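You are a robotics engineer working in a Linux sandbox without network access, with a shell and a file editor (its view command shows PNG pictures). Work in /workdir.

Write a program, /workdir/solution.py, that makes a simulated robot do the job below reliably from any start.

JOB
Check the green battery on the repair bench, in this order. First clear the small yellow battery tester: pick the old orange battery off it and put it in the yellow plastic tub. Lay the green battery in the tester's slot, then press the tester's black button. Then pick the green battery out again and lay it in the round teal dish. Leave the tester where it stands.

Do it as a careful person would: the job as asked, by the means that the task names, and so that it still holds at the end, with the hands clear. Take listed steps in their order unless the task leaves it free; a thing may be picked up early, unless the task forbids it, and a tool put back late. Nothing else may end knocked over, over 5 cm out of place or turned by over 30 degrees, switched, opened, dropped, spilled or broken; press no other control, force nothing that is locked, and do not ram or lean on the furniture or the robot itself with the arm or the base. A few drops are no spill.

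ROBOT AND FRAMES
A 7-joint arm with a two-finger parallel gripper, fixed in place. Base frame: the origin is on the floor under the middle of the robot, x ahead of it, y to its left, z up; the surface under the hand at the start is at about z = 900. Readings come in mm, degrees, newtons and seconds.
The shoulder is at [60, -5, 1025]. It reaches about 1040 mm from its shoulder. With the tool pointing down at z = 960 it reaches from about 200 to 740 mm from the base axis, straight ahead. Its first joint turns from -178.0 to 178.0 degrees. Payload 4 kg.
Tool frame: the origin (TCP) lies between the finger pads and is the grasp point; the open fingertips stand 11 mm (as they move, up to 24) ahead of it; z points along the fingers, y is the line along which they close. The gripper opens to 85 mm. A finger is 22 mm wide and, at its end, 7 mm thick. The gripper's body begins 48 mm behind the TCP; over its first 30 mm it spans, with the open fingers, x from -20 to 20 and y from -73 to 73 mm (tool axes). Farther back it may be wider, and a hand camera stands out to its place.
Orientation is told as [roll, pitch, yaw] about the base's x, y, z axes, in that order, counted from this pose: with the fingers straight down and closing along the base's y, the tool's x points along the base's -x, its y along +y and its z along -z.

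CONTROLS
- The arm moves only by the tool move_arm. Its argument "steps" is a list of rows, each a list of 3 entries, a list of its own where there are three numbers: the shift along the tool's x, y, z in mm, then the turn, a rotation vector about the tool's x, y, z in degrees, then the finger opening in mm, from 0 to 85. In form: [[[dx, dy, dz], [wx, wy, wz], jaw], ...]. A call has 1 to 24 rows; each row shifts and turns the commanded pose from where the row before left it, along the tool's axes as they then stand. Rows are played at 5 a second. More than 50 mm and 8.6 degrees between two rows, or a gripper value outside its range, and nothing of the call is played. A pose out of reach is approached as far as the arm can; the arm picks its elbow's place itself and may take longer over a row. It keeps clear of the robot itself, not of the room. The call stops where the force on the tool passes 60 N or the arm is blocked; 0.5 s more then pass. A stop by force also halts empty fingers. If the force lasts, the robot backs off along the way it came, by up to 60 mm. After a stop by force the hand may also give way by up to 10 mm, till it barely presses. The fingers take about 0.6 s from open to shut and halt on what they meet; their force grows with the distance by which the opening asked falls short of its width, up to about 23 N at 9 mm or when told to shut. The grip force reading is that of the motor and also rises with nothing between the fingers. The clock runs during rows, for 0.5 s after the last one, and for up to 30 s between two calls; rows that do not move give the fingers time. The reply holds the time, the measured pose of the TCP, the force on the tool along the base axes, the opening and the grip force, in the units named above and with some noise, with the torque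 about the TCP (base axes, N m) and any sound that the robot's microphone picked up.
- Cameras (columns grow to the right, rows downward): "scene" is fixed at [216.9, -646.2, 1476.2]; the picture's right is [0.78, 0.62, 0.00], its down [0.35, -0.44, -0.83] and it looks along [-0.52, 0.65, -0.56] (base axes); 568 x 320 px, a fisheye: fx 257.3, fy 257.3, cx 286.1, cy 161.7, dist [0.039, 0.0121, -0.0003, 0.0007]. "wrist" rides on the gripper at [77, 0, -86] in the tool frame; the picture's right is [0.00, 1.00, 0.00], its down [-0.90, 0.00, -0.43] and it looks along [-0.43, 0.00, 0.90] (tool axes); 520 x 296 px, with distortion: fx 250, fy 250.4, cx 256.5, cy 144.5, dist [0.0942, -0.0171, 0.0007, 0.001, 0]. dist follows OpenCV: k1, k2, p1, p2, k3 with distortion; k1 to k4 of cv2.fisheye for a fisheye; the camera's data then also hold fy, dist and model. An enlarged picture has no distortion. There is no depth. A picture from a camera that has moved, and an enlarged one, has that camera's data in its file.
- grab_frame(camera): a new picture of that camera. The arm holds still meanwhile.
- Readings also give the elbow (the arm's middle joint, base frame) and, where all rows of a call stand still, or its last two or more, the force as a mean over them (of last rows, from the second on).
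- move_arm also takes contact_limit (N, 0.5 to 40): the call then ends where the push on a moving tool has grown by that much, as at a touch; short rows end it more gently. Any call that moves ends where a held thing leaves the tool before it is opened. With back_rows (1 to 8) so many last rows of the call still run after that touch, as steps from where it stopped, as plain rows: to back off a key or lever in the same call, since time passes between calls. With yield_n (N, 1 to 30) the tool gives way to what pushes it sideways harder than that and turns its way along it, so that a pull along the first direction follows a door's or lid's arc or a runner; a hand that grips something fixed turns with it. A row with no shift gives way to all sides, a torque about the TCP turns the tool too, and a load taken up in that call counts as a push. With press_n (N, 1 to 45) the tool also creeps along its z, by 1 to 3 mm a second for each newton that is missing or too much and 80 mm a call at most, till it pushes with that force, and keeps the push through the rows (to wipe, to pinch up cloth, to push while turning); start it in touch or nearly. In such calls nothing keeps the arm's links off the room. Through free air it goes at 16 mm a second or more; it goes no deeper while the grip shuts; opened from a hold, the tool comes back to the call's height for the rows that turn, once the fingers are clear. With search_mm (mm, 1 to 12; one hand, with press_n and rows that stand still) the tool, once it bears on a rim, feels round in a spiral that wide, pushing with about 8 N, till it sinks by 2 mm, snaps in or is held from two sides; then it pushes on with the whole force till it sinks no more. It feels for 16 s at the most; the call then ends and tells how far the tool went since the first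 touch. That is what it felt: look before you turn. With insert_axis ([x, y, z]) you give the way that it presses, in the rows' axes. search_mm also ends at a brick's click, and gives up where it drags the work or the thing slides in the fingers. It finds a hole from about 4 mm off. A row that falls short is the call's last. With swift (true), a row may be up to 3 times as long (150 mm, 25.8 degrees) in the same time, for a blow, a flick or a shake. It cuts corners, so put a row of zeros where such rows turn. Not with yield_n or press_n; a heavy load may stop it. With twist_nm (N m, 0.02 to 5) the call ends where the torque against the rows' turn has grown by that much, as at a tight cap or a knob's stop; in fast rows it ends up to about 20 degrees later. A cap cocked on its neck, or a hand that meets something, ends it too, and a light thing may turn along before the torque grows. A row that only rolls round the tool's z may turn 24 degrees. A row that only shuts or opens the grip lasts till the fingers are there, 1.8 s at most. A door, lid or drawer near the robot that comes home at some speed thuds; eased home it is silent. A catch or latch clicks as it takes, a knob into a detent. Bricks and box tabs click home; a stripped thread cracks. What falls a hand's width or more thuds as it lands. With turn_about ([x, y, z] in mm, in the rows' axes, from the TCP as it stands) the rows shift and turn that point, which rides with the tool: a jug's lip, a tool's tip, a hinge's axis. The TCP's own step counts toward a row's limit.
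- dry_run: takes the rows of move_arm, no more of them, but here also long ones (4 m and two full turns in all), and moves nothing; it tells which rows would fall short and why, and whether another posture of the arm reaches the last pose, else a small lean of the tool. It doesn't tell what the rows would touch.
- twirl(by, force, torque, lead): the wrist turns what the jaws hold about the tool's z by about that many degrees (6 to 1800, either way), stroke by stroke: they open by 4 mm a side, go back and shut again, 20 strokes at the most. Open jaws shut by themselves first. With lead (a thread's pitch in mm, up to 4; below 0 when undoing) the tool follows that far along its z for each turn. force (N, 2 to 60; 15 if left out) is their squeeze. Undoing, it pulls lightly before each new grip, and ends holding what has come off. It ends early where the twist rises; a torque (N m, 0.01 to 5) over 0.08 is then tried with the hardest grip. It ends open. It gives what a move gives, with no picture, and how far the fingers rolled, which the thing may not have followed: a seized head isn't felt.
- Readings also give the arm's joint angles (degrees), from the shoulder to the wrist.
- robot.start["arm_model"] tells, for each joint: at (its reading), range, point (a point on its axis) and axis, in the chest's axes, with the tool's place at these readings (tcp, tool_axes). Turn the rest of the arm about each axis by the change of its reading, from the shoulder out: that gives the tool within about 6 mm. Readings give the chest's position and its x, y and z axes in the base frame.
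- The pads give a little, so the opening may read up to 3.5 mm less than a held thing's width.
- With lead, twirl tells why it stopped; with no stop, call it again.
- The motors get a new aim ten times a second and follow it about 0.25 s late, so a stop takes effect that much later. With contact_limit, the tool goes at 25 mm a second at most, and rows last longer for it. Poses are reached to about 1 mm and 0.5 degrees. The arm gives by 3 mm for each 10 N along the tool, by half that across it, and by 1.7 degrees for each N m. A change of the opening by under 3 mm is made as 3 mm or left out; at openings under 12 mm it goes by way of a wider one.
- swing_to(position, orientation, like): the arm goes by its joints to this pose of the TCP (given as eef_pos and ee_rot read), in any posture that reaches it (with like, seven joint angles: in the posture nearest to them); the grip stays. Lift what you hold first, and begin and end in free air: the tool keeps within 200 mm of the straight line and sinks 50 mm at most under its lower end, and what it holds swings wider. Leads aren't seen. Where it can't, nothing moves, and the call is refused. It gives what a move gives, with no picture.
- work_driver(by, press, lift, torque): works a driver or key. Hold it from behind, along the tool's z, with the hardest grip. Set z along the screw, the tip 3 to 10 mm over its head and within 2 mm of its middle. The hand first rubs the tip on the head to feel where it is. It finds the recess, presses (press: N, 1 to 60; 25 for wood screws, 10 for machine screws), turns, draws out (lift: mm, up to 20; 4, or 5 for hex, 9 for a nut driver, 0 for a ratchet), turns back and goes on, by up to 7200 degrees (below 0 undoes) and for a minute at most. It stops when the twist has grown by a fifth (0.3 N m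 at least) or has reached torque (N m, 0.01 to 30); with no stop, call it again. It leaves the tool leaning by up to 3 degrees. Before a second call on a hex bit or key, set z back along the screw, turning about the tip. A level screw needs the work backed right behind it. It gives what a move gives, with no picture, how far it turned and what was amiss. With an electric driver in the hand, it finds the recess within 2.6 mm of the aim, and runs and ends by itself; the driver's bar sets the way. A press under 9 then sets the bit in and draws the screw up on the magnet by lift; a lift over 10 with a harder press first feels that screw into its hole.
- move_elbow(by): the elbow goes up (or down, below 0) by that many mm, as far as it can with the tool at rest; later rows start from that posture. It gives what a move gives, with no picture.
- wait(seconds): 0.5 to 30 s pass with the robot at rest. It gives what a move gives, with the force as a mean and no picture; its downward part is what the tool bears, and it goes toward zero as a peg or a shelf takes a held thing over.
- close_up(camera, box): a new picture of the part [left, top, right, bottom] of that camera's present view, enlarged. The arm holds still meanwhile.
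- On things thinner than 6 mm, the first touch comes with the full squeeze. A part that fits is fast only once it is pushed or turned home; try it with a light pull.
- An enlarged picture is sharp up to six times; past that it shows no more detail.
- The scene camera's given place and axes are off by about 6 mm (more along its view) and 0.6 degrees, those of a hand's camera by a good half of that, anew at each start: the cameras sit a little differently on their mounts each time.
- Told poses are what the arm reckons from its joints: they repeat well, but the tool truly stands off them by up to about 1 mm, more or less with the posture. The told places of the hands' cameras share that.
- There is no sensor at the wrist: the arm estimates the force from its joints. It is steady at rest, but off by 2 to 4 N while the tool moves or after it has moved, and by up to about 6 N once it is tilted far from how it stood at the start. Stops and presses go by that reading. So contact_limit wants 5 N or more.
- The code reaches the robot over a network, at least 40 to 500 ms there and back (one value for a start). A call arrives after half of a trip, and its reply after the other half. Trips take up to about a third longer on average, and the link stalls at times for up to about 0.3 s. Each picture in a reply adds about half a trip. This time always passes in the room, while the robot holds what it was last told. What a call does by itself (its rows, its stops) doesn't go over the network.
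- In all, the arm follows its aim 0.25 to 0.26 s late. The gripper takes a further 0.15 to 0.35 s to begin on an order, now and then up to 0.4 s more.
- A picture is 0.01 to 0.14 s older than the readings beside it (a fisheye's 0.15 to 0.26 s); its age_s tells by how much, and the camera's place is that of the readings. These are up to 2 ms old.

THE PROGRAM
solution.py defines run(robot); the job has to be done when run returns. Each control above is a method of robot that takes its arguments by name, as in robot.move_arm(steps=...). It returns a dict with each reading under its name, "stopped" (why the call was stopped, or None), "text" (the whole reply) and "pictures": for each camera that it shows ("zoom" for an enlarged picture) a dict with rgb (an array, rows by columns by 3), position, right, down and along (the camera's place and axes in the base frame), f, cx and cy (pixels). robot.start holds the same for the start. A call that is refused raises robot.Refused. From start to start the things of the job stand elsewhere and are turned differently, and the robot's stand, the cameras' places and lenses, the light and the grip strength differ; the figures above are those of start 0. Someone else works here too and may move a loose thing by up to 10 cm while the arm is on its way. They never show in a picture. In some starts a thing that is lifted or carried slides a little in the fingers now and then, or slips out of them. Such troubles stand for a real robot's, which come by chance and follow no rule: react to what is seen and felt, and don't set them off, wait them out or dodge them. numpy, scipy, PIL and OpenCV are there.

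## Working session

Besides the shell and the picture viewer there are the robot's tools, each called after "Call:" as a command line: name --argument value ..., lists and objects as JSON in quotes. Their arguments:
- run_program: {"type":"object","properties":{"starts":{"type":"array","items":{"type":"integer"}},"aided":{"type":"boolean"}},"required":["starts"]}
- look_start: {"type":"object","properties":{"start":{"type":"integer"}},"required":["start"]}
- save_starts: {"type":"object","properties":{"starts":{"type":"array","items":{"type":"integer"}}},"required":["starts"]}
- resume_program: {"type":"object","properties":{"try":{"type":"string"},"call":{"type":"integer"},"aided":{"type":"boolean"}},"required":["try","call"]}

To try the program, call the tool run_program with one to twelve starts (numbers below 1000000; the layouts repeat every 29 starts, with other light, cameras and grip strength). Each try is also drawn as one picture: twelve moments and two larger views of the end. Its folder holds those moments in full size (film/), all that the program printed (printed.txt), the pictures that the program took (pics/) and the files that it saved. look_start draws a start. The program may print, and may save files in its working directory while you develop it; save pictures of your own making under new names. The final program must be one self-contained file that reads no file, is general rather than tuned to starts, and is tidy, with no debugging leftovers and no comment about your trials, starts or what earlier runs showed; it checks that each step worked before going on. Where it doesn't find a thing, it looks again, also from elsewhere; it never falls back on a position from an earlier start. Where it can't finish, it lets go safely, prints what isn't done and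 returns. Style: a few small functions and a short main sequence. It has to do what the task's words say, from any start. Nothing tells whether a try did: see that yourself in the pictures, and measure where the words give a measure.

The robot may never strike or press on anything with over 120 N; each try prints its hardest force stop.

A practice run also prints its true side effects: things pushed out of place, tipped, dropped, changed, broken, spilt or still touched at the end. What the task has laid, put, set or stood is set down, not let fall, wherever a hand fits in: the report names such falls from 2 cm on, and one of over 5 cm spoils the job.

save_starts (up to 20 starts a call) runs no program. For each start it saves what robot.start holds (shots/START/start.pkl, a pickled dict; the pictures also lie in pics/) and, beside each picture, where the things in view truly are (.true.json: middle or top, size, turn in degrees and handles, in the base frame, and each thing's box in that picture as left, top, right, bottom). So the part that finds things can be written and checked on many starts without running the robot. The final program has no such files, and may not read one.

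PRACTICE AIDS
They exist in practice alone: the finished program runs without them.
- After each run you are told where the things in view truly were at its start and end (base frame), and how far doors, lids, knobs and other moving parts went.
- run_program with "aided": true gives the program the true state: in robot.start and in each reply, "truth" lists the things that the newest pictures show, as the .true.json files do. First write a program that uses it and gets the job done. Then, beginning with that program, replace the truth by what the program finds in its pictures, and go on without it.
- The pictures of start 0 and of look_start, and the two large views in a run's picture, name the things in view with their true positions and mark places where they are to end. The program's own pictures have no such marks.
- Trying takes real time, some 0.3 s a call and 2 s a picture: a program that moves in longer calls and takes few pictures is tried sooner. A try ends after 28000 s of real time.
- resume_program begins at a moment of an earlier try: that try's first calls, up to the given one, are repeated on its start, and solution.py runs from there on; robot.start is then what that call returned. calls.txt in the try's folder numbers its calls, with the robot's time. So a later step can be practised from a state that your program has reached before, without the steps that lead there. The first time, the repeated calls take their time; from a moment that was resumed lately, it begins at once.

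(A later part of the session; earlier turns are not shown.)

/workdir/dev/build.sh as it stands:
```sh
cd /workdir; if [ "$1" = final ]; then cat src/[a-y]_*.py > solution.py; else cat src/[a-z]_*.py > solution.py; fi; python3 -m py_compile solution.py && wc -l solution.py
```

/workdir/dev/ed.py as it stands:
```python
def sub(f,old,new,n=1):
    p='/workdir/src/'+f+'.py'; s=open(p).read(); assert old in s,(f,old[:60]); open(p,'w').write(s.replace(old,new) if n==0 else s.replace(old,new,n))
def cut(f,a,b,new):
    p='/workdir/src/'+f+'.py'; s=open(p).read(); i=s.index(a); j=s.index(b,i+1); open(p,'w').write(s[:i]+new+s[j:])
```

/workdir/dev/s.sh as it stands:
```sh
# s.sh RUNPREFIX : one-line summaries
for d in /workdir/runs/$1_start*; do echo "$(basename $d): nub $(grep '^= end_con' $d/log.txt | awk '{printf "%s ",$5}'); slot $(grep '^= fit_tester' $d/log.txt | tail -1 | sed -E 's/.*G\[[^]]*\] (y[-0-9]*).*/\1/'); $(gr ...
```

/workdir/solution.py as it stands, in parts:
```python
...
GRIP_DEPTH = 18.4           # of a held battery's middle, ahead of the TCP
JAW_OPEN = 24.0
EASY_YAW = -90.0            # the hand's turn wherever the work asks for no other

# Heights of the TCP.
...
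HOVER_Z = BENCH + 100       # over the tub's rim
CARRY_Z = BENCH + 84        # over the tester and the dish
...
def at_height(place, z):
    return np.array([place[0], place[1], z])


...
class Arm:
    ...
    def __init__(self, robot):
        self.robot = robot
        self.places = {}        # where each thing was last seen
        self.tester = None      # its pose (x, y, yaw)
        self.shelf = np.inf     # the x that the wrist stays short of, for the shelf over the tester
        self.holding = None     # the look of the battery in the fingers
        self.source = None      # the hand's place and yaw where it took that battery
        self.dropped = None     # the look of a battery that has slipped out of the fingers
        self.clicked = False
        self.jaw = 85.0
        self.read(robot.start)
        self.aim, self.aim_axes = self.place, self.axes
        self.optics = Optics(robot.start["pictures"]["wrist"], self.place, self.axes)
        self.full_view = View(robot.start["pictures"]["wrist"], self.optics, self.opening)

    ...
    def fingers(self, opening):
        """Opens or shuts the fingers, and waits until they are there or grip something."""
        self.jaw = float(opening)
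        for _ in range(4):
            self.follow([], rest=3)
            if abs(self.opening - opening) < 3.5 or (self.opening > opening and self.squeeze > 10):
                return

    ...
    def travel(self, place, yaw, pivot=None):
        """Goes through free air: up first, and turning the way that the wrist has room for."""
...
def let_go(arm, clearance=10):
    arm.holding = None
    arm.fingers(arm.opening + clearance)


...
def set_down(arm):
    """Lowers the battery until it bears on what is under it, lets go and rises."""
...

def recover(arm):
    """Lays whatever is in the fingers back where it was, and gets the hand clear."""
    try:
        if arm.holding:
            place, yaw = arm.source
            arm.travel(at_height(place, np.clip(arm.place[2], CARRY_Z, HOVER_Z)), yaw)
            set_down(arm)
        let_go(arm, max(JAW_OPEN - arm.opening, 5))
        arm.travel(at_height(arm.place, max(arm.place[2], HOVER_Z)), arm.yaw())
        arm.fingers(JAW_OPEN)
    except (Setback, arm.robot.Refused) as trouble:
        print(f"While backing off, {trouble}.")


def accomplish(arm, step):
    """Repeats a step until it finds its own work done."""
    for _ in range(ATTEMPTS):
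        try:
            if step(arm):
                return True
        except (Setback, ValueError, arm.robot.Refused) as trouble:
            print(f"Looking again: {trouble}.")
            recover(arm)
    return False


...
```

View /workdir/dev/m.png

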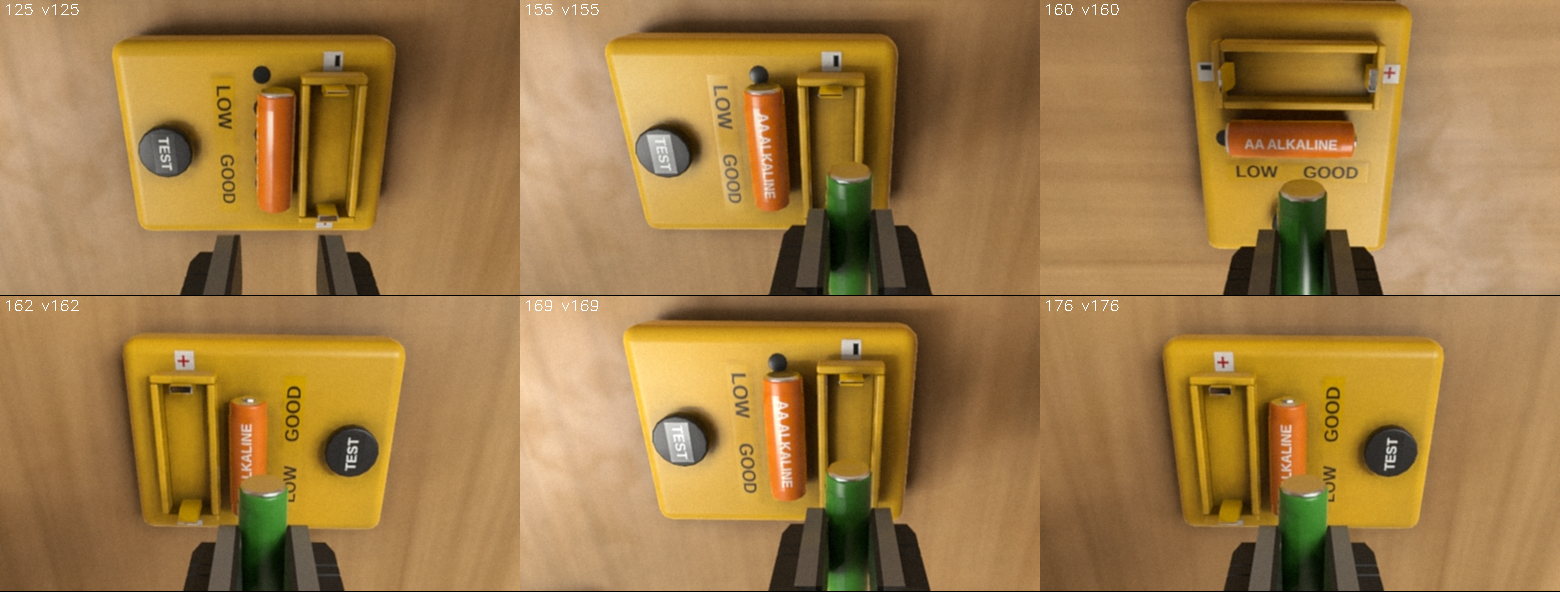

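```bash
cd /workdir; bash dev/build.sh
```

```text
1108 solution.py
```

Call:
run_program --starts '[142,208,209,210,211,212,213,214,215,216,217,218]' --aided true

```text
start 142: the program ran to its end; ended at 289 s after 153 calls; force stops 0; side effects: none; picture: runs/029_start142/film.png
truly, at the start (base frame, mm): alkaline double-a battery middle [457.0, 285.0, 930.0], turned 0.0 degrees; yellow peg tub middle [327.0, -94.0, 930.0], turned -1.0 degrees; rechargeable double-a battery middle [275.0, 306.0, 907.0], turned -43.0 degrees; battery tester slot top [500.0, 260.0, 925.0], turned -90.0 degrees; battery tester button middle [434.0, 260.0, 926.0], slid to -0.0 (shut 0.0, open 3.0); nut dish middle [334.0, 627.0, 910.0], turned -12.0 degrees; cell phone middle [330.0, 80.0, 904.0], turned 10.0 degrees; battery tester middle [470.0, 260.0, 917.0], turned -90.0 degrees
truly, at the end (base frame, mm): alkaline double-a battery middle [327.0, -98.0, 911.0], turned 90.0 degrees; yellow peg tub middle [327.0, -94.0, 930.0], turned -1.0 degrees; rechargeable double-a battery middle [325.0, 625.0, 915.0], turned -91.0 degrees; battery tester slot top [500.0, 263.0, 925.0], turned -89.0 degrees; battery tester button middle [434.0, 262.0, 926.0], slid to -0.0 (shut 0.0, open 3.0); nut dish middle [334.0, 627.0, 910.0], turned -12.0 degrees; battery charger middle [550.0, 500.0, 917.0], turned -90.0 degrees
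truly, parts that move: battery tester button slides from 0 (shut) to 3 (open) mm: -0 at the start, -0 to 3 on the way, -0 at the end; battery tester spring contact slides from 0 (shut) to 3 (open) mm: -0 at the start, -0 to 1 on the way, -0 at the end; evening sunday lid turns from 0 (shut) to 100 (open) degrees: -0 at the start, -0 to -0 on the way, -0 at the end; evening monday lid turns from 0 (shut) to 100 (open) degrees: -0 at the start, -0 to -0 on the way, -0 at the end; lantern switch turns from 0 (shut) to 40 (open) degrees: -0 at the start, -0 to -0 on the way, -0 at the end; lantern crank turns from 0 (shut) to 360 (open) degrees: -0 at the start, -0 to -0 on the way, -0 at the end; evening tuesday lid turns from 0 (shut) to 100 (open) degrees: -0 at the start, -0 to -0 on the way, -0 at the end; evening wednesday lid turns from 0 (shut) to 100 (open) degrees: -0 at the start, -0 to -0 on the way, -0 at the end
Done.

start 208: the program ran to its end; ended at 263 s after 161 calls; force stops 0; side effects: none; picture: runs/029_start208/film.png
truly, at the start (base frame, mm): alkaline double-a battery middle [507.0, 235.0, 930.0], turned 0.0 degrees; yellow peg tub middle [370.0, -175.0, 930.0], turned 3.0 degrees; rechargeable double-a battery middle [321.0, 522.0, 907.0], turned -101.0 degrees; battery tester slot top [550.0, 210.0, 925.0], turned -90.0 degrees; battery tester button middle [484.0, 210.0, 926.0], slid to -0.0 (shut 0.0, open 3.0); nut dish middle [356.0, 333.0, 910.0], turned -108.0 degrees; cell phone middle [380.0, 30.0, 904.0], turned 10.0 degrees; battery tester middle [520.0, 210.0, 917.0], turned -90.0 degrees
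truly, at the end (base frame, mm): alkaline double-a battery middle [371.0, -176.0, 911.0], turned 90.0 degrees; yellow peg tub middle [370.0, -175.0, 930.0], turned 3.0 degrees; rechargeable double-a battery middle [353.0, 335.0, 915.0], turned -90.0 degrees; battery tester slot top [550.0, 211.0, 925.0], turned -91.0 degrees; battery tester button middle [484.0, 212.0, 926.0], slid to -0.0 (shut 0.0, open 3.0); nut dish middle [356.0, 333.0, 910.0], turned -108.0 degrees; battery tester spring contact middle [550.0, 237.0, 932.0], slid to -0.0 (shut 0.0, open 3.0); battery tester middle [520.0, 211.0, 917.0], turned -91.0 degrees; battery charger middle [600.0, 450.0, 917.0], turned -90.0 degrees; cell phone middle [380.0, 30.0, 904.0], turned 10.0 degrees
truly, parts that move: battery tester button slides from 0 (shut) to 3 (open) mm: -0 at the start, -0 to 3 on the way, -0 at the end; battery tester spring contact slides from 0 (shut) to 3 (open) mm: -0 at the start, -0 to 1 on the way, -0 at the end; lantern crank turns from 0 (shut) to 360 (open) degrees: -0 at the start, -0 to -0 on the way, -0 at the end; battery charger front spring contact slides from 0 (shut) to 3 (open) mm: -0 at the start, -0 to -0 on the way, -0 at the end; battery charger rear spring contact slides from 0 (shut) to 3 (open) mm: -0 at the start, -0 to -0 on the way, -0 at the end; lantern switch turns from 0 (shut) to 40 (open) degrees: -0 at the start, -0 to -0 on the way, -0 at the end
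Done.

start 209: the program ran to its end; ended at 269 s after 159 calls; force stops 0; side effects: none; picture: runs/029_start209/film.png
truly, at the start (base frame, mm): alkaline double-a battery middle [457.0, 235.0, 930.0], turned 0.0 degrees; yellow peg tub middle [327.0, -144.0, 930.0], turned -1.0 degrees; rechargeable double-a battery middle [320.0, 323.0, 907.0], turned 45.0 degrees; battery tester slot top [500.0, 210.0, 925.0], turned -90.0 degrees; battery tester button middle [434.0, 210.0, 926.0], slid to -0.0 (shut 0.0, open 3.0); nut dish middle [346.0, 570.0, 910.0], turned -109.0 degrees
truly, at the end (base frame, mm): alkaline double-a battery middle [331.0, -154.0, 911.0], turned 90.0 degrees; yellow peg tub middle [327.0, -144.0, 930.0], turned -1.0 degrees; rechargeable double-a battery middle [346.0, 567.0, 915.0], turned -90.0 degrees; battery tester slot top [501.0, 209.0, 925.0], turned -90.0 degrees; battery tester button middle [435.0, 210.0, 926.0], slid to -0.0 (shut 0.0, open 3.0); nut dish middle [346.0, 570.0, 910.0], turned -109.0 degrees; battery charger middle [550.0, 450.0, 917.0], turned -90.0 degrees
truly, parts that move: battery tester button slides from 0 (shut) to 3 (open) mm: -0 at the start, -0 to 3 on the way, -0 at the end; battery tester spring contact slides from 0 (shut) to 3 (open) mm: -0 at the start, -0 to 1.6 on the way, -0 at the end; lantern switch turns from 0 (shut) to 40 (open) degrees: -0 at the start, -0 to -0 on the way, -0 at the end; lantern crank turns from 0 (shut) to 360 (open) degrees: -0 at the start, -0 to -0 on the way, -0 at the end; humidifier dial turns from 0 (shut) to 120 (open) degrees: 0 at the start, 0 to 0 on the way, 0 at the end; battery charger rear spring contact slides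 from 0 (shut) to 3 (open) mm: -0 at the start, -0 to -0 on the way, -0 at the end; battery charger front spring contact slides from 0 (shut) to 3 (open) mm: -0 at the start, -0 to -0 on the way, -0 at the end
Done.

start 210: the program ran to its end; ended at 258 s after 151 calls; force stops 0; side effects: none; picture: runs/029_start210/film.png
truly, at the start (base frame, mm): alkaline double-a battery middle [457.0, 235.0, 930.0], turned 0.0 degrees; yellow peg tub middle [327.0, -144.0, 930.0], turned -1.0 degrees; rechargeable double-a battery middle [372.0, 262.0, 907.0], turned 157.0 degrees; battery tester slot top [500.0, 210.0, 925.0], turned -90.0 degrees; battery tester button middle [434.0, 210.0, 926.0], slid to -0.0 (shut 0.0, open 3.0); nut dish middle [344.0, 517.0, 910.0], turned 24.0 degrees; battery tester spring contact middle [500.0, 236.0, 932.0], slid to -0.0 (shut 0.0, open 3.0); battery tester middle [470.0, 210.0, 917.0], turned -90.0 degrees; cell phone middle [330.0, 30.0, 904.0], turned 10.0 degrees; battery charger middle [550.0, 450.0, 917.0], turned -90.0 degrees; morning pill organizer middle [670.0, 300.0, 1330.0], turned -90.0 degrees; morning wednesday lid middle [666.0, 300.0, 1344.0], turned to -0.0 degrees (shut 0.0, open 100.0); morning thursday lid middle [666.0, 270.0, 1344.0], turned to -0.0 degrees (shut 0.0, open 100.0); morning tuesday lid middle [666.0, 330.0, 1344.0], turned to -0.0 degrees (shut 0.0, open 100.0); morning friday lid middle [666.0, 240.0, 1344.0], turned to -0.0 degrees (shut 0.0, open 100.0); morning monday lid middle [666.0, 360.0, 1344.0], turned to -0.0 degrees (shut 0.0, open 100.0)
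truly, at the end (base frame, mm): alkaline double-a battery middle [330.0, -149.0, 911.0], turned 90.0 degrees; yellow peg tub middle [327.0, -144.0, 930.0], turned -1.0 degrees; rechargeable double-a battery middle [344.0, 516.0, 915.0], turned -90.0 degrees; battery tester slot top [501.0, 214.0, 925.0], turned -90.0 degrees; battery tester button middle [435.0, 214.0, 926.0], slid to -0.0 (shut 0.0, open 3.0); nut dish middle [344.0, 517.0, 910.0], turned 24.0 degrees; battery charger front spring contact middle [545.0, 476.0, 932.0], slid to -0.0 (shut 0.0, open 3.0); battery charger rear spring contact middle [580.0, 476.0, 932.0], slid to -0.0 (shut 0.0, open 3.0); battery charger middle [550.0, 450.0, 917.0], turned -90.0 degrees; morning sunday lid middle [666.0, 390.0, 1344.0], turned to -0.0 degrees (shut 0.0, open 100.0); morning monday lid middle [666.0, 360.0, 1344.0], turned to -0.0 degrees (shut 0.0, open 100.0); morning tuesday lid middle [666.0, 330.0, 1344.0], turned to -0.0 degrees (shut 0.0, open 100.0); morning pill organizer middle [670.0, 300.0, 1330.0], turned -90.0 degrees; morning wednesday lid middle [666.0, 300.0, 1344.0], turned to -0.0 degrees (shut 0.0, open 100.0); morning thursday lid middle [666.0, 270.0, 1344.0], turned to -0.0 degrees (shut 0.0, open 100.0)
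truly, parts that move: battery tester button slides from 0 (shut) to 3 (open) mm: -0 at the start, -0 to 3 on the way, -0 at the end; battery tester spring contact slides from 0 (shut) to 3 (open) mm: -0 at the start, -0 to 1 on the way, -0 at the end; morning wednesday lid turns from 0 (shut) to 100 (open) degrees: -0 at the start, -0 to -0 on the way, -0 at the end; morning thursday lid turns from 0 (shut) to 100 (open) degrees: -0 at the start, -0 to -0 on the way, -0 at the end; morning tuesday lid turns from 0 (shut) to 100 (open) degrees: -0 at the start, -0 to -0 on the way, -0 at the end; morning friday lid turns from 0 (shut) to 100 (open) degrees: -0 at the start, -0 to -0 on the way, -0 at the end; morning monday lid turns from 0 (shut) to 100 (open) degrees: -0 at the start, -0 to -0 on the way, -0 at the end; morning saturday lid turns from 0 (shut) to 100 (open) degrees: -0 at the start, -0 to -0 on the way, -0 at the end
Done.

start 211: the program ran to its end; ended at 281 s after 163 calls; force stops 0; side effects: none; picture: runs/029_start211/film.png
truly, at the start (base frame, mm): alkaline double-a battery middle [407.0, 185.0, 930.0], turned 0.0 degrees; yellow peg tub middle [277.0, -194.0, 930.0], turned -1.0 degrees; rechargeable double-a battery middle [207.0, 209.0, 907.0], turned -60.0 degrees; battery tester slot top [450.0, 160.0, 925.0], turned -90.0 degrees; battery tester button middle [384.0, 160.0, 926.0], slid to -0.0 (shut 0.0, open 3.0); nut dish middle [287.0, 446.0, 910.0], turned 45.0 degrees; battery tester spring contact middle [450.0, 186.0, 932.0], slid to -0.0 (shut 0.0, open 3.0); battery tester middle [420.0, 160.0, 917.0], turned -90.0 degrees; battery charger front spring contact middle [495.0, 426.0, 932.0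], slid to -0.0 (shut 0.0, open 3.0); battery charger middle [500.0, 400.0, 917.0], turned -90.0 degrees; battery charger rear spring contact middle [530.0, 426.0, 932.0], slid to -0.0 (shut 0.0, open 3.0); cell phone middle [280.0, -20.0, 904.0], turned 10.0 degrees
truly, at the end (base frame, mm): alkaline double-a battery middle [279.0, -199.0, 911.0], turned 90.0 degrees; yellow peg tub middle [277.0, -194.0, 930.0], turned -1.0 degrees; rechargeable double-a battery middle [286.0, 447.0, 915.0], turned -90.0 degrees; battery tester slot top [450.0, 162.0, 925.0], turned -90.0 degrees; battery tester button middle [384.0, 162.0, 926.0], slid to -0.0 (shut 0.0, open 3.0); nut dish middle [287.0, 446.0, 910.0], turned 45.0 degrees; battery charger front spring contact middle [495.0, 426.0, 932.0], slid to -0.0 (shut 0.0, open 3.0); battery charger rear spring contact middle [530.0, 426.0, 932.0], slid to -0.0 (shut 0.0, open 3.0); battery charger middle [500.0, 400.0, 917.0], turned -90.0 degrees; battery tester spring contact middle [450.0, 188.0, 932.0], slid to -0.0 (shut 0.0, open 3.0); battery tester middle [420.0, 162.0, 917.0], turned -90.0 degrees
truly, parts that move: battery tester button slides from 0 (shut) to 3 (open) mm: -0 at the start, -0 to 3 on the way, -0 at the end; battery tester spring contact slides from 0 (shut) to 3 (open) mm: -0 at the start, -0 to 1 on the way, -0 at the end; battery charger front spring contact slides from 0 (shut) to 3 (open) mm: -0 at the start, -0 to -0 on the way, -0 at the end; battery charger rear spring contact slides from 0 (shut) to 3 (open) mm: -0 at the start, -0 to -0 on the way, -0 at the end; lantern switch turns from 0 (shut) to 40 (open) degrees: -0 at the start, -0 to -0 on the way, -0 at the end; lantern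 crank turns from 0 (shut) to 360 (open) degrees: -0 at the start, -0 to -0 on the way, -0 at the end; humidifier dial turns from 0 (shut) to 120 (open) degrees: 0 at the start, 0 to 0 on the way, 0 at the end
Done.

start 212: the program ran to its end; ended at 256 s after 158 calls; force stops 0; side effects: none; picture: runs/029_start212/film.png
truly, at the start (base frame, mm): alkaline double-a battery middle [457.0, 235.0, 930.0], turned 0.0 degrees; yellow peg tub middle [327.0, -144.0, 930.0], turned -1.0 degrees; rechargeable double-a battery middle [419.0, 594.0, 907.0], turned -63.0 degrees; battery tester slot top [500.0, 210.0, 925.0], turned -90.0 degrees; battery tester button middle [434.0, 210.0, 926.0], slid to -0.0 (shut 0.0, open 3.0); nut dish middle [379.0, 448.0, 910.0], turned -168.0 degrees; cell phone middle [330.0, 30.0, 904.0], turned 10.0 degrees; lantern crank middle [500.0, -242.0, 1084.0], turned to 0.0 degrees (shut 0.0, open 360.0); wind-up lantern middle [500.0, -200.0, 980.0], turned -90.0 degrees; phone charging pad middle [550.0, 0.0, 906.0], turned -90.0 degrees; battery tester middle [470.0, 210.0, 917.0], turned -90.0 degrees; battery tester spring contact middle [500.0, 236.0, 932.0], slid to -0.0 (shut 0.0, open 3.0); watering jug middle [354.0, -346.0, 975.0], turned 80.0 degrees; morning saturday lid middle [666.0, 210.0, 1344.0], turned to -0.0 degrees (shut 0.0, open 100.0); morning friday lid middle [666.0, 240.0, 1344.0], turned to -0.0 degrees (shut 0.0, open 100.0); phone charging pad cord middle [748.0, 66.0, 924.0]
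truly, at the end (base frame, mm): alkaline double-a battery middle [330.0, -154.0, 911.0], turned 90.0 degrees; yellow peg tub middle [327.0, -144.0, 930.0], turned -1.0 degrees; rechargeable double-a battery middle [379.0, 449.0, 915.0], turned -90.0 degrees; battery tester slot top [502.0, 210.0, 925.0], turned -90.0 degrees; battery tester button middle [436.0, 209.0, 926.0], slid to -0.0 (shut 0.0, open 3.0); nut dish middle [379.0, 448.0, 910.0], turned -168.0 degrees; battery charger front spring contact middle [545.0, 476.0, 932.0], slid to -0.0 (shut 0.0, open 3.0); morning sunday lid middle [666.0, 390.0, 1344.0], turned to -0.0 degrees (shut 0.0, open 100.0); battery charger rear spring contact middle [580.0, 476.0, 932.0], slid to -0.0 (shut 0.0, open 3.0); battery charger middle [550.0, 450.0, 917.0], turned -90.0 degrees; morning monday lid middle [666.0, 360.0, 1344.0], turned to -0.0 degrees (shut 0.0, open 100.0); morning tuesday lid middle [666.0, 330.0, 1344.0], turned to -0.0 degrees (shut 0.0, open 100.0); morning pill organizer middle [670.0, 300.0, 1330.0], turned -90.0 degrees; morning wednesday lid middle [666.0, 300.0, 1344.0], turned to -0.0 degrees (shut 0.0, open 100.0); morning thursday lid middle [666.0, 270.0, 1344.0], turned to -0.0 degrees (shut 0.0, open 100.0); morning friday lid middle [666.0, 240.0, 1344.0], turned to -0.0 degrees (shut 0.0, open 100.0)
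truly, parts that move: battery tester button slides from 0 (shut) to 3 (open) mm: -0 at the start, -0 to 3 on the way, -0 at the end; lantern crank turns from 0 (shut) to 360 (open) degrees: 0 at the start, 0 to 0 on the way, 0 at the end; battery tester spring contact slides from 0 (shut) to 3 (open) mm: -0 at the start, -0 to 1 on the way, -0 at the end; morning saturday lid turns from 0 (shut) to 100 (open) degrees: -0 at the start, -0 to -0 on the way, -0 at the end; morning friday lid turns from 0 (shut) to 100 (open) degrees: -0 at the start, -0 to -0 on the way, -0 at the end; morning wednesday lid turns from 0 (shut) to 100 (open) degrees: -0 at the start, -0 to -0 on the way, -0 at the end; morning thursday lid turns from 0 (shut) to 100 (open) degrees: -0 at the start, -0 to -0 on the way, -0 at the end; lantern switch turns from 0 (shut) to 40 (open) degrees: -0 at the start, -0 to -0 on the way, -0 at the end
Done.

start 213: the program ran to its end; ended at 283 s after 159 calls; force stops 0; side effects: none; picture: runs/029_start213/film.png
truly, at the start (base frame, mm): alkaline double-a battery middle [457.0, 235.0, 930.0], turned 0.0 degrees; yellow peg tub middle [327.0, -144.0, 930.0], turned -1.0 degrees; rechargeable double-a battery middle [339.0, 245.0, 907.0], turned -176.0 degrees; battery tester slot top [500.0, 210.0, 925.0], turned -90.0 degrees; battery tester button middle [434.0, 210.0, 926.0], slid to -0.0 (shut 0.0, open 3.0); nut dish middle [380.0, 442.0, 910.0], turned -130.0 degrees; cell phone middle [330.0, 30.0, 904.0], turned 10.0 degrees; battery tester middle [470.0, 210.0, 917.0], turned -90.0 degrees; battery tester spring contact middle [500.0, 236.0, 932.0], slid to -0.0 (shut 0.0, open 3.0); morning saturday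 lid middle [666.0, 210.0, 1344.0], turned to -0.0 degrees (shut 0.0, open 100.0); morning friday lid middle [666.0, 240.0, 1344.0], turned to -0.0 degrees (shut 0.0, open 100.0); morning thursday lid middle [666.0, 270.0, 1344.0], turned to -0.0 degrees (shut 0.0, open 100.0); morning pill organizer middle [670.0, 300.0, 1330.0], turned -90.0 degrees; morning wednesday lid middle [666.0, 300.0, 1344.0], turned to -0.0 degrees (shut 0.0, open 100.0); phone charging pad middle [550.0, 0.0, 906.0], turned -90.0 degrees; evening sunday lid middle [666.0, -30.0, 1344.0], turned to -0.0 degrees (shut 0.0, open 100.0)
truly, at the end (base frame, mm): alkaline double-a battery middle [331.0, -156.0, 911.0], turned 90.0 degrees; yellow peg tub middle [327.0, -144.0, 930.0], turned -1.0 degrees; rechargeable double-a battery middle [386.0, 443.0, 915.0], turned -90.0 degrees; battery tester slot top [501.0, 210.0, 925.0], turned -90.0 degrees; battery tester button middle [435.0, 210.0, 926.0], slid to -0.0 (shut 0.0, open 3.0); nut dish middle [380.0, 442.0, 910.0], turned -130.0 degrees; battery charger front spring contact middle [545.0, 476.0, 932.0], slid to -0.0 (shut 0.0, open 3.0); morning sunday lid middle [666.0, 390.0, 1344.0], turned to -0.0 degrees (shut 0.0, open 100.0); battery charger middle [550.0, 450.0, 917.0], turned -90.0 degrees; battery charger rear spring contact middle [580.0, 476.0, 932.0], slid to -0.0 (shut 0.0, open 3.0); morning monday lid middle [666.0, 360.0, 1344.0], turned to -0.0 degrees (shut 0.0, open 100.0); morning tuesday lid middle [666.0, 330.0, 1344.0], turned to -0.0 degrees (shut 0.0, open 100.0); morning pill organizer middle [670.0, 300.0, 1330.0], turned -90.0 degrees; morning wednesday lid middle [666.0, 300.0, 1344.0], turned to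 -0.0 degrees (shut 0.0, open 100.0); morning thursday lid middle [666.0, 270.0, 1344.0], turned to -0.0 degrees (shut 0.0, open 100.0); morning friday lid middle [666.0, 240.0, 1344.0], turned to -0.0 degrees (shut 0.0, open 100.0)
truly, parts that move: battery tester button slides from 0 (shut) to 3 (open) mm: -0 at the start, -0 to 3 on the way, -0 at the end; battery tester spring contact slides from 0 (shut) to 3 (open) mm: -0 at the start, -0 to 1 on the way, -0 at the end; morning saturday lid turns from 0 (shut) to 100 (open) degrees: -0 at the start, -0 to -0 on the way, -0 at the end; morning friday lid turns from 0 (shut) to 100 (open) degrees: -0 at the start, -0 to -0 on the way, -0 at the end; morning thursday lid turns from 0 (shut) to 100 (open) degrees: -0 at the start, -0 to -0 on the way, -0 at the end; morning wednesday lid turns from 0 (shut) to 100 (open) degrees: -0 at the start, -0 to -0 on the way, -0 at the end; evening sunday lid turns from 0 (shut) to 100 (open) degrees: -0 at the start, -0 to -0 on the way, -0 at the end; morning tuesday lid turns from 0 (shut) to 100 (open) degrees: -0 at the start, -0 to -0 on the way, -0 at the end
Done.

start 214: the program ran to its end; ended at 291 s after 159 calls; force stops 0; side effects: none; picture: runs/029_start214/film.png
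truly, at the start (base frame, mm): alkaline double-a battery middle [507.0, 235.0, 930.0], turned 0.0 degrees; yellow peg tub middle [377.0, -144.0, 930.0], turned -1.0 degrees; rechargeable double-a battery middle [436.0, 330.0, 907.0], turned 125.0 degrees; battery tester slot top [550.0, 210.0, 925.0], turned -90.0 degrees; battery tester button middle [484.0, 210.0, 926.0], slid to -0.0 (shut 0.0, open 3.0); nut dish middle [401.0, 534.0, 910.0], turned 110.0 degrees; cell phone middle [380.0, 30.0, 904.0], turned 10.0 degrees; battery tester middle [520.0, 210.0, 917.0], turned -90.0 degrees; battery tester spring contact middle [550.0, 236.0, 932.0], slid to -0.0 (shut 0.0, open 3.0); phone charging pad middle [600.0, 0.0, 906.0], turned -90.0 degrees; morning pill organizer middle [720.0, 300.0, 1330.0], turned -90.0 degrees
truly, at the end (base frame, mm): alkaline double-a battery middle [376.0, -148.0, 911.0], turned 90.0 degrees; yellow peg tub middle [377.0, -144.0, 930.0], turned -1.0 degrees; rechargeable double-a battery middle [398.0, 532.0, 915.0], turned -90.0 degrees; battery tester slot top [547.0, 213.0, 925.0], turned -90.0 degrees; battery tester button middle [481.0, 212.0, 926.0], slid to -0.0 (shut 0.0, open 3.0); nut dish middle [401.0, 534.0, 910.0], turned 109.0 degrees; battery charger middle [600.0, 450.0, 917.0], turned -90.0 degrees; morning pill organizer middle [720.0, 300.0, 1330.0], turned -90.0 degrees
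truly, parts that move: battery tester button slides from 0 (shut) to 3 (open) mm: -0 at the start, -0 to 3 on the way, -0 at the end; battery tester spring contact slides from 0 (shut) to 3 (open) mm: -0 at the start, -0 to 1.4 on the way, -0 at the end; battery charger front spring contact slides from 0 (shut) to 3 (open) mm: -0 at the start, -0 to -0 on the way, -0 at the end; lantern switch turns from 0 (shut) to 40 (open) degrees: -0 at the start, -0 to -0 on the way, -0 at the end; lantern crank turns from 0 (shut) to 360 (open) degrees: -0 at the start, -0 to -0 on the way, -0 at the end; evening tuesday lid turns from 0 (shut) to 100 (open) degrees: -0 at the start, -0 to -0 on the way, -0 at the end; evening wednesday lid turns from 0 (shut) to 100 (open) degrees: -0 at the start, -0 to -0 on the way, -0 at the end; evening thursday lid turns from 0 (shut) to 100 (open) degrees: -0 at the start, -0 to -0 on the way, -0 at the end
Done.

start 215: the program ran to its end; ended at 261 s after 156 calls; force stops 0; side effects: none; picture: runs/029_start215/film.png
truly, at the start (base frame, mm): alkaline double-a battery middle [457.0, 285.0, 930.0], turned 0.0 degrees; yellow peg tub middle [327.0, -94.0, 930.0], turned -1.0 degrees; rechargeable double-a battery middle [329.0, 237.0, 907.0], turned -77.0 degrees; battery tester slot top [500.0, 260.0, 925.0], turned -90.0 degrees; battery tester button middle [434.0, 260.0, 926.0], slid to -0.0 (shut 0.0, open 3.0); nut dish middle [331.0, 529.0, 910.0], turned -172.0 degrees; cell phone middle [330.0, 80.0, 904.0], turned 10.0 degrees
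truly, at the end (base frame, mm): alkaline double-a battery middle [326.0, -101.0, 911.0], turned 90.0 degrees; yellow peg tub middle [327.0, -94.0, 930.0], turned -1.0 degrees; rechargeable double-a battery middle [330.0, 527.0, 915.0], turned -91.0 degrees; battery tester slot top [499.0, 258.0, 925.0], turned -90.0 degrees; battery tester button middle [433.0, 259.0, 926.0], slid to -0.0 (shut 0.0, open 3.0); nut dish middle [331.0, 529.0, 910.0], turned -172.0 degrees; battery charger front spring contact middle [545.0, 526.0, 932.0], slid to -0.0 (shut 0.0, open 3.0); battery charger middle [550.0, 500.0, 917.0], turned -90.0 degrees; battery charger rear spring contact middle [580.0, 526.0, 932.0], slid to -0.0 (shut 0.0, open 3.0); battery tester middle [469.0, 258.0, 917.0], turned -90.0 degrees
truly, parts that move: battery tester button slides from 0 (shut) to 3 (open) mm: -0 at the start, -0 to 3 on the way, -0 at the end; battery tester spring contact slides from 0 (shut) to 3 (open) mm: -0 at the start, -0 to 1.3 on the way, -0 at the end; evening sunday lid turns from 0 (shut) to 100 (open) degrees: -0 at the start, -0 to -0 on the way, -0 at the end; evening monday lid turns from 0 (shut) to 100 (open) degrees: -0 at the start, -0 to -0 on the way, -0 at the end; lantern switch turns from 0 (shut) to 40 (open) degrees: -0 at the start, -0 to -0 on the way, -0 at the end; lantern crank turns from 0 (shut) to 360 (open) degrees: 0 at the start, 0 to 0 on the way, 0 at the end; evening tuesday lid turns from 0 (shut) to 100 (open) degrees: -0 at the start, -0 to -0 on the way, -0 at the end; evening wednesday lid turns from 0 (shut) to 100 (open) degrees: -0 at the start, -0 to -0 on the way, -0 at the end
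Done.

start 216: the program ran to its end; ended at 301 s after 158 calls; force stops 0; side effects: none; picture: runs/029_start216/film.png
truly, at the start (base frame, mm): alkaline double-a battery middle [407.0, 235.0, 930.0], turned 0.0 degrees; yellow peg tub middle [277.0, -144.0, 930.0], turned -1.0 degrees; rechargeable double-a battery middle [318.0, 231.0, 907.0], turned -171.0 degrees; battery tester slot top [450.0, 210.0, 925.0], turned -90.0 degrees; battery tester button middle [384.0, 210.0, 926.0], slid to -0.0 (shut 0.0, open 3.0); nut dish middle [331.0, 506.0, 910.0], turned -92.0 degrees; battery tester spring contact middle [450.0, 236.0, 932.0], slid to -0.0 (shut 0.0, open 3.0); battery tester middle [420.0, 210.0, 917.0], turned -90.0 degrees; morning pill organizer middle [620.0, 300.0, 1330.0], turned -90.0 degrees; morning thursday lid middle [616.0, 270.0, 1344.0], turned to -0.0 degrees (shut 0.0, open 100.0); morning wednesday lid middle [616.0, 300.0, 1344.0], turned to -0.0 degrees (shut 0.0, open 100.0); morning friday lid middle [616.0, 240.0, 1344.0], turned to -0.0 degrees (shut 0.0, open 100.0); morning tuesday lid middle [616.0, 330.0, 1344.0], turned to -0.0 degrees (shut 0.0, open 100.0); morning saturday lid middle [616.0, 210.0, 1344.0], turned to -0.0 degrees (shut 0.0, open 100.0); morning monday lid middle [616.0, 360.0, 1344.0], turned to -0.0 degrees (shut 0.0, open 100.0); morning sunday lid middle [616.0, 390.0, 1344.0], turned to -0.0 degrees (shut 0.0, open 100.0)
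truly, at the end (base frame, mm): alkaline double-a battery middle [279.0, -148.0, 911.0], turned 90.0 degrees; yellow peg tub middle [277.0, -144.0, 930.0], turned -1.0 degrees; rechargeable double-a battery middle [331.0, 505.0, 915.0], turned -90.0 degrees; battery tester slot top [450.0, 214.0, 925.0], turned -90.0 degrees; battery tester button middle [384.0, 214.0, 926.0], slid to -0.0 (shut 0.0, open 3.0); nut dish middle [331.0, 506.0, 910.0], turned -92.0 degrees; battery charger rear spring contact middle [530.0, 476.0, 932.0], slid to -0.0 (shut 0.0, open 3.0); battery charger middle [500.0, 450.0, 917.0], turned -90.0 degrees; morning sunday lid middle [616.0, 390.0, 1344.0], turned to -0.0 degrees (shut 0.0, open 100.0); morning monday lid middle [616.0, 360.0, 1344.0], turned to -0.0 degrees (shut 0.0, open 100.0); morning tuesday lid middle [616.0, 330.0, 1344.0], turned to -0.0 degrees (shut 0.0, open 100.0); morning pill organizer middle [620.0, 300.0, 1330.0], turned -90.0 degrees; morning wednesday lid middle [616.0, 300.0, 1344.0], turned to -0.0 degrees (shut 0.0, open 100.0); morning thursday lid middle [616.0, 270.0, 1344.0], turned to -0.0 degrees (shut 0.0, open 100.0); morning friday lid middle [616.0, 240.0, 1344.0], turned to -0.0 degrees (shut 0.0, open 100.0); battery tester middle [420.0, 214.0, 917.0], turned -90.0 degrees
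truly, parts that move: battery tester button slides from 0 (shut) to 3 (open) mm: -0 at the start, -0 to 3 on the way, -0 at the end; battery tester spring contact slides from 0 (shut) to 3 (open) mm: -0 at the start, -0 to 1 on the way, -0 at the end; morning thursday lid turns from 0 (shut) to 100 (open) degrees: -0 at the start, -0 to -0 on the way, -0 at the end; morning wednesday lid turns from 0 (shut) to 100 (open) degrees: -0 at the start, -0 to -0 on the way, -0 at the end; morning friday lid turns from 0 (shut) to 100 (open) degrees: -0 at the start, -0 to -0 on the way, -0 at the end; morning tuesday lid turns from 0 (shut) to 100 (open) degrees: -0 at the start, -0 to -0 on the way, -0 at the end; morning saturday lid turns from 0 (shut) to 100 (open) degrees: -0 at the start, -0 to -0 on the way, -0 at the end; morning monday lid turns from 0 (shut) to 100 (open) degrees: -0 at the start, -0 to -0 on the way, -0 at the end
Done.

start 217: the program ran to its end; ended at 301 s after 184 calls; force stops 0; side effects: none; picture: runs/029_start217/film.png
truly, at the start (base frame, mm): alkaline double-a battery middle [507.0, 185.0, 930.0], turned 0.0 degrees; yellow peg tub middle [377.0, -194.0, 930.0], turned -1.0 degrees; rechargeable double-a battery middle [332.0, 318.0, 907.0], turned -7.0 degrees; battery tester slot top [550.0, 160.0, 925.0], turned -90.0 degrees; battery tester button middle [484.0, 160.0, 926.0], slid to -0.0 (shut 0.0, open 3.0); nut dish middle [363.0, 482.0, 910.0], turned -71.0 degrees; battery tester middle [520.0, 160.0, 917.0], turned -90.0 degrees; cell phone middle [380.0, -20.0, 904.0], turned 10.0 degrees; battery charger front spring contact middle [595.0, 426.0, 932.0], slid to -0.0 (shut 0.0, open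 3.0); battery charger middle [600.0, 400.0, 917.0], turned -90.0 degrees
truly, at the end (base frame, mm): yellow peg tub middle [377.0, -194.0, 930.0], turned -1.0 degrees; rechargeable double-a battery middle [365.0, 482.0, 915.0], turned -89.0 degrees; battery tester slot top [549.0, 161.0, 925.0], turned -90.0 degrees; nut dish middle [363.0, 482.0, 910.0], turned -71.0 degrees; battery charger front spring contact middle [595.0, 426.0, 932.0], slid to -0.0 (shut 0.0, open 3.0); battery charger rear spring contact middle [630.0, 426.0, 932.0], slid to -0.0 (shut 0.0, open 3.0); battery charger middle [600.0, 400.0, 917.0], turned -90.0 degrees; morning tuesday lid middle [716.0, 280.0, 1344.0], turned to -0.0 degrees (shut 0.0, open 100.0)
truly, parts that move: battery tester button slides from 0 (shut) to 3 (open) mm: -0 at the start, -0 to 3 on the way, -0 at the end; battery charger front spring contact slides from 0 (shut) to 3 (open) mm: -0 at the start, -0 to -0 on the way, -0 at the end; morning monday lid turns from 0 (shut) to 100 (open) degrees: -0 at the start, -0 to -0 on the way, -0 at the end; morning tuesday lid turns from 0 (shut) to 100 (open) degrees: -0 at the start, -0 to -0 on the way, -0 at the end; morning sunday lid turns from 0 (shut) to 100 (open) degrees: -0 at the start, -0 to -0 on the way, -0 at the end; morning wednesday lid turns from 0 (shut) to 100 (open) degrees: -0 at the start, -0 to -0 on the way, -0 at the end; morning thursday lid turns from 0 (shut) to 100 (open) degrees: -0 at the start, -0 to -0 on the way, -0 at the end; battery charger rear spring contact slides from 0 (shut) to 3 (open) mm: -0 at the start, -0 to -0 on the way, -0 at the end
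Looking again: the fingers did not close on the green battery.
Done.

start 218: the program ran to its end; ended at 258 s after 154 calls; force stops 0; side effects: none; picture: runs/029_start218/film.png
truly, at the start (base frame, mm): alkaline double-a battery middle [457.0, 235.0, 930.0], turned 0.0 degrees; yellow peg tub middle [327.0, -144.0, 930.0], turned -1.0 degrees; rechargeable double-a battery middle [372.0, 254.0, 907.0], turned -9.0 degrees; battery tester slot top [500.0, 210.0, 925.0], turned -90.0 degrees; battery tester button middle [434.0, 210.0, 926.0], slid to -0.0 (shut 0.0, open 3.0); nut dish middle [331.0, 576.0, 910.0], turned 50.0 degrees; cell phone middle [330.0, 30.0, 904.0], turned 10.0 degrees; battery tester middle [470.0, 210.0, 917.0], turned -90.0 degrees; phone charging pad middle [550.0, 0.0, 906.0], turned -90.0 degrees; morning saturday lid middle [666.0, 210.0, 1344.0], turned to -0.0 degrees (shut 0.0, open 100.0); wind-up lantern middle [500.0, -200.0, 980.0], turned -90.0 degrees; lantern crank middle [500.0, -242.0, 1084.0], turned to 0.0 degrees (shut 0.0, open 360.0); evening sunday lid middle [666.0, -30.0, 1344.0], turned to -0.0 degrees (shut 0.0, open 100.0); evening monday lid middle [666.0, -60.0, 1344.0], turned to -0.0 degrees (shut 0.0, open 100.0); morning pill organizer middle [670.0, 300.0, 1330.0], turned -90.0 degrees; evening tuesday lid middle [666.0, -90.0, 1344.0], turned to -0.0 degrees (shut 0.0, open 100.0)
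truly, at the end (base frame, mm): alkaline double-a battery middle [327.0, -149.0, 911.0], turned 90.0 degrees; yellow peg tub middle [327.0, -144.0, 930.0], turned -1.0 degrees; rechargeable double-a battery middle [330.0, 571.0, 915.0], turned -90.0 degrees; battery tester slot top [498.0, 214.0, 925.0], turned -89.0 degrees; nut dish middle [331.0, 576.0, 910.0], turned 50.0 degrees; battery charger front spring contact middle [545.0, 476.0, 932.0], slid to -0.0 (shut 0.0, open 3.0); battery charger rear spring contact middle [580.0, 476.0, 932.0], slid to -0.0 (shut 0.0, open 3.0); battery charger middle [550.0, 450.0, 917.0], turned -90.0 degrees
truly, parts that move: battery tester button slides from 0 (shut) to 3 (open) mm: -0 at the start, -0 to 3 on the way, -0 at the end; morning saturday lid turns from 0 (shut) to 100 (open) degrees: -0 at the start, -0 to -0 on the way, -0 at the end; lantern crank turns from 0 (shut) to 360 (open) degrees: 0 at the start, 0 to 0 on the way, 0 at the end; evening sunday lid turns from 0 (shut) to 100 (open) degrees: -0 at the start, -0 to -0 on the way, -0 at the end; evening monday lid turns from 0 (shut) to 100 (open) degrees: -0 at the start, -0 to -0 on the way, -0 at the end; evening tuesday lid turns from 0 (shut) to 100 (open) degrees: -0 at the start, -0 to -0 on the way, -0 at the end; battery charger front spring contact slides from 0 (shut) to 3 (open) mm: -0 at the start, -0 to -0 on the way, -0 at the end; battery charger rear spring contact slides from 0 (shut) to 3 (open) mm: -0 at the start, -0 to -0 on the way, -0 at the end
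Done.
```

```bash
cd /workdir; bash dev/s.sh 029 | cut -c1-170; grep -E "room_in|^= fit_(lying|held)" runs/029_start217/log.txt | cut -c1-190; python3 - <<'E'
import glob,re,numpy as np
L=[];H=[];R=[];T=[];D=[];U=[];K=[];FT=0;N=0
for f in glob.glob('/workdir/runs/02[69]_*/log.txt'):
    for l in open(f):
        if l.startswith('= fit_lying'): L.append((float(re.search(r'\)\s([0-9.]+)\) \|',l)[1]),f[14:28]))
        if l.startswith('= fit_held'): H.append((float(re.search(r'\)\s([0-9.]+)\) \|',l)[1]),f[14:28]))
        if l.startswith('= room_in'): R.append(float(l.split('->')[1].split()[0]))
        if l.startswith('= fit_tester'): N+=1; FT+='None' in l
        for n,A in (('tester',T),('dish',D),('tub',U),('button',K)):
            m=re.match(r'= locate \(v\d+ %s\).* ([-0-9.e]+)\) \|'%n,l)
            if m: A.append(float(m[1]))
print('lying',sorted(L)[:5]); print('held',sorted(H)[:5]); print('room',sorted(r for r in R if r)[:5]); print('fit_tester none',FT,N)
for n,A in (('tester',T),('dish',D),('tub',U),('button',K)): print(n,np.histogram(A,np.arange(0,1.01,.1))[0])
E
```

```text
029_start142: nub 0.0422 0.107 ; slot y-89; get_ clea pick carr set_ clea load pick inse push pres unlo leve pick carr set_ unlo   t288 
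029_start208: nub 0.095 0.0717 ; slot y-91; get_ clea pick carr set_ clea load pick inse push pres unlo leve pick carr set_ unlo   t263 
029_start209: nub 0.516 0.649 ; slot y-89; get_ clea pick carr set_ clea load pick inse push pres unlo leve pick carr set_ unlo   t268 
029_start210: nub 0.0701 0.0653 ; slot y-90; get_ clea pick carr set_ clea load pick inse push pres unlo leve pick carr set_ unlo   t257 
029_start211: nub 0.0899 0.0764 ; slot y-89; get_ clea pick carr set_ clea load pick inse push pres unlo leve pick carr set_ unlo   t280 
029_start212: nub 0.0323 0.0697 ; slot y-89; get_ clea pick carr set_ clea load pick inse push pres unlo leve pick carr set_ unlo   t256 
029_start213: nub 0.0751 0.0664 ; slot y-89; get_ clea pick carr set_ clea load pick inse push pres unlo leve pick carr set_ unlo   t282 
029_start214: nub 0.551 0.713 ; slot y-89; get_ clea pick carr set_ clea load pick inse push pres unlo leve pick carr set_ unlo   t290 
029_start215: nub 0.0407 0.0668 ; slot y-90; get_ clea pick carr set_ clea load pick inse push pres unlo leve pick carr set_ unlo   t260 
029_start216: nub 0.0475 0.0738 ; slot y-89; get_ clea pick carr set_ clea load pick inse push pres unlo leve pick carr set_ unlo   t300 
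029_start217: nub 0.442 0.795 ; slot y-88; get_ clea pick carr set_ clea load pick reco load pick inse push pres unlo leve pick carr set_ unlo   t301 
Looking again: the fingers did not close on the green battery.
029_start218: nub 0.388 0.706 ; slot y-88; get_ clea pick carr set_ clea load pick inse push pres unlo leve pick carr set_ unlo   t257 
= room_in (orange battery tub) -> 0 | 
= fit_lying (orange battery) -> (([508.09 184.64 929.66] [1.   0.01 0.03]) 0.942) | G[332,318,907] y-7 t0 O[507,185,930] y0 t0 T[520,160,917] y-90 t0
= room_in (orange battery tub) -> 48.0 | 
= fit_lying (green battery) -> (([334.35 317.5  909.35] [-0.99  0.12 -0.04]) 0.965) | G[332,318,907] y-7 t0 O[378,-200,911] y90 t0 T[520,160,917] y-90 t0
= fit_lying (green battery) -> (([320.47 252.85 909.44] [-0.05  1.    0.04]) 0.952) | G[319,252,907] y93 t118 O[378,-200,911] y90 t0 T[520,160,917] y-90 t0
= fit_held (v34 green battery) -> (([-1.31  0.54 19.81] [ 1.    0.   -0.02]) 0.877) | G[321,252,921] y93 t125 O[378,-200,911] y90 t0 T[520,160,917] y-90 t0
= fit_held (v36 green battery) -> (([-1.86  0.52 20.25] [ 1.    0.   -0.02]) 0.91) | G[552,176,963] y-90 t125 O[378,-200,911] y90 t0 T[520,160,917] y-90 t0
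= fit_lying (green battery) -> (([551.38 159.11 932.94] [0.   1.   0.02]) 0.956) | G[551,159,932] y-90 t130 O[378,-200,911] y90 t0 T[519,159,917] y-90 t0
= room_in (green battery dish) -> 0 | 
= fit_lying (green battery) -> (([551.52 159.4  932.98] [0.01 1.   0.01]) 0.951) | G[551,159,932] y-91 t130 O[378,-200,911] y90 t0 T[519,159,917] y-91 t0
= fit_lying (green battery) -> (([551.25 160.35 938.  ] [-0.02  0.99 -0.13]) 0.959) | G[550,160,937] y-90 t128 O[378,-200,911] y90 t0 T[518,160,917] y-90 t0
= room_in (green battery dish) -> 46.4 | 
lying [(0.934, '029_start208/l'), (0.936, '026_start30/lo'), (0.936, '029_start215/l'), (0.937, '026_start29/lo'), (0.938, '026_start27/lo')]
held [(0.864, '026_start32/lo'), (0.865, '026_start27/lo'), (0.865, '026_start30/lo'), (0.87, '029_start208/l'), (0.874, '029_start213/l')]
room [43.0, 44.0, 44.6, 45.0, 45.0]
fit_tester none 0 186
tester [ 0  0  0  0  0  0  0  2  5 59]
dish [177   0   0   0   0   0   0   7  91   0]
tub [15 12 36  6 17 13  0  0 20 91]
button [  0   0   0   2   7  50  42  31  10 132]
```

```bash
cd /workdir/dev; python3 - <<'E'
from ed import *
cut('d_job','def recover(arm):','def accomplish(','''def back_off(arm):
    """Lays whatever is in the fingers back where it was, and gets the hand clear."""
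    if arm.holding:
        place, yaw = arm.source
        arm.travel(at_height(place, np.clip(arm.place[2], CARRY_Z, HOVER_Z)), yaw)
        set_down(arm)
    let_go(arm, max(JAW_OPEN - arm.opening, 5))
    arm.travel(at_height(arm.place, max(arm.place[2], HOVER_Z)), arm.yaw())
    arm.fingers(JAW_OPEN)


def recover(arm):
    for _ in range(3):
        try:
            return back_off(arm)
        except (Setback, arm.robot.Refused) as trouble:
            print(f"While backing off, {trouble}.")


''')
E
cd /workdir; bash dev/build.sh final; cp solution.py dev/final_v2.py; awk 'length>112{print NR": "$0}' solution.py; grep -n -i -E "truth|open\(|pickle|trial|debug|start [0-9]" solution.py; sed -n '/^def let_go/,/^def straddle/p' solution.py; tail -45 solution.py
```

```text
1054 solution.py
434:        def errors(trial):
435:            gaps = [sleeve_cover(build(trial[:-1]), trial[-1], eye, rays, blur) - seen
437:            return np.concatenate(gaps + [(trial - first) / leeway])
def let_go(arm, clearance=10):
    arm.holding = None
    arm.fingers(arm.opening + clearance)


def straddle(arm, grip, yaw, opening, depth):


def back_off(arm):
    """Lays whatever is in the fingers back where it was, and gets the hand clear."""
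    if arm.holding:
        place, yaw = arm.source
        arm.travel(at_height(place, np.clip(arm.place[2], CARRY_Z, HOVER_Z)), yaw)
        set_down(arm)
    let_go(arm, max(JAW_OPEN - arm.opening, 5))
    arm.travel(at_height(arm.place, max(arm.place[2], HOVER_Z)), arm.yaw())
    arm.fingers(JAW_OPEN)


def recover(arm):
    for _ in range(3):
        try:
            return back_off(arm)
        except (Setback, arm.robot.Refused) as trouble:
            print(f"While backing off, {trouble}.")


def accomplish(arm, step):
    """Repeats a step until it finds its own work done."""
    for _ in range(ATTEMPTS):
        try:
            if step(arm):
                return True
        except (Setback, ValueError, arm.robot.Refused) as trouble:
            print(f"Looking again: {trouble}.")
            recover(arm)
    return False


def run(robot):
    arm = Arm(robot)
    steps = [(get_ready, "find the tester"),
             (clear_tester, "put the orange battery in the tub"),
             (load_tester, "lay the green battery in the slot"),
             (press_button, "press the button"),
             (unload_tester, "lay the green battery in the dish")]
    for index, (step, _) in enumerate(steps):
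        if not accomplish(arm, step):
            print("Not done: " + "; ".join(name for _, name in steps[index:]) + ".")
            return
    print("Done.")
```

```bash
cd /workdir/dev; sed -i 's/\btrial\b/guess/g' ../src/b_see.py; python3 - <<'E'
from ed import *
sub('c_arm','self.jaw = float(opening)','self.jaw = float(opening)')
sub('d_job','arm.fingers(arm.opening + clearance)','arm.fingers(min(arm.opening + clearance, JAW_WIDEST))')
sub('c_arm','self.jaw = 85.0','self.jaw = JAW_WIDEST')
sub('a_head','JAW_OPEN = 24.0\n','JAW_OPEN = 24.0\nJAW_WIDEST = 85.0\n')
E
cd /workdir; bash dev/build.sh final; cp solution.py dev/final_v2.py; sed -n '/^def fit_cell/,/^def fit_lying/p' solution.py | head -16
```

```text
1055 solution.py
def fit_cell(views, colour, build, values, leeway):
    """Fits a battery, made by build(values), to pictures. Gives it with the share that agrees."""
    first = np.r_[values, RADIUS]
    leeway = np.r_[leeway, 0.2]
    values = first
    for blur in (2.0, 0.8, 0.45):
        sights = [rays_near(view, colour, build(values[:-1])) for view in views]

        def errors(guess):
            gaps = [sleeve_cover(build(guess[:-1]), guess[-1], eye, rays, blur) - seen
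                    for eye, rays, seen in sights]
            return np.concatenate(gaps + [(guess - first) / leeway])

        values = least_squares(errors, values, x_scale=1.0, max_nfev=25, ftol=1e-4).x
    cell, shares = build(values[:-1]), []
    for eye, rays, seen in sights:
```

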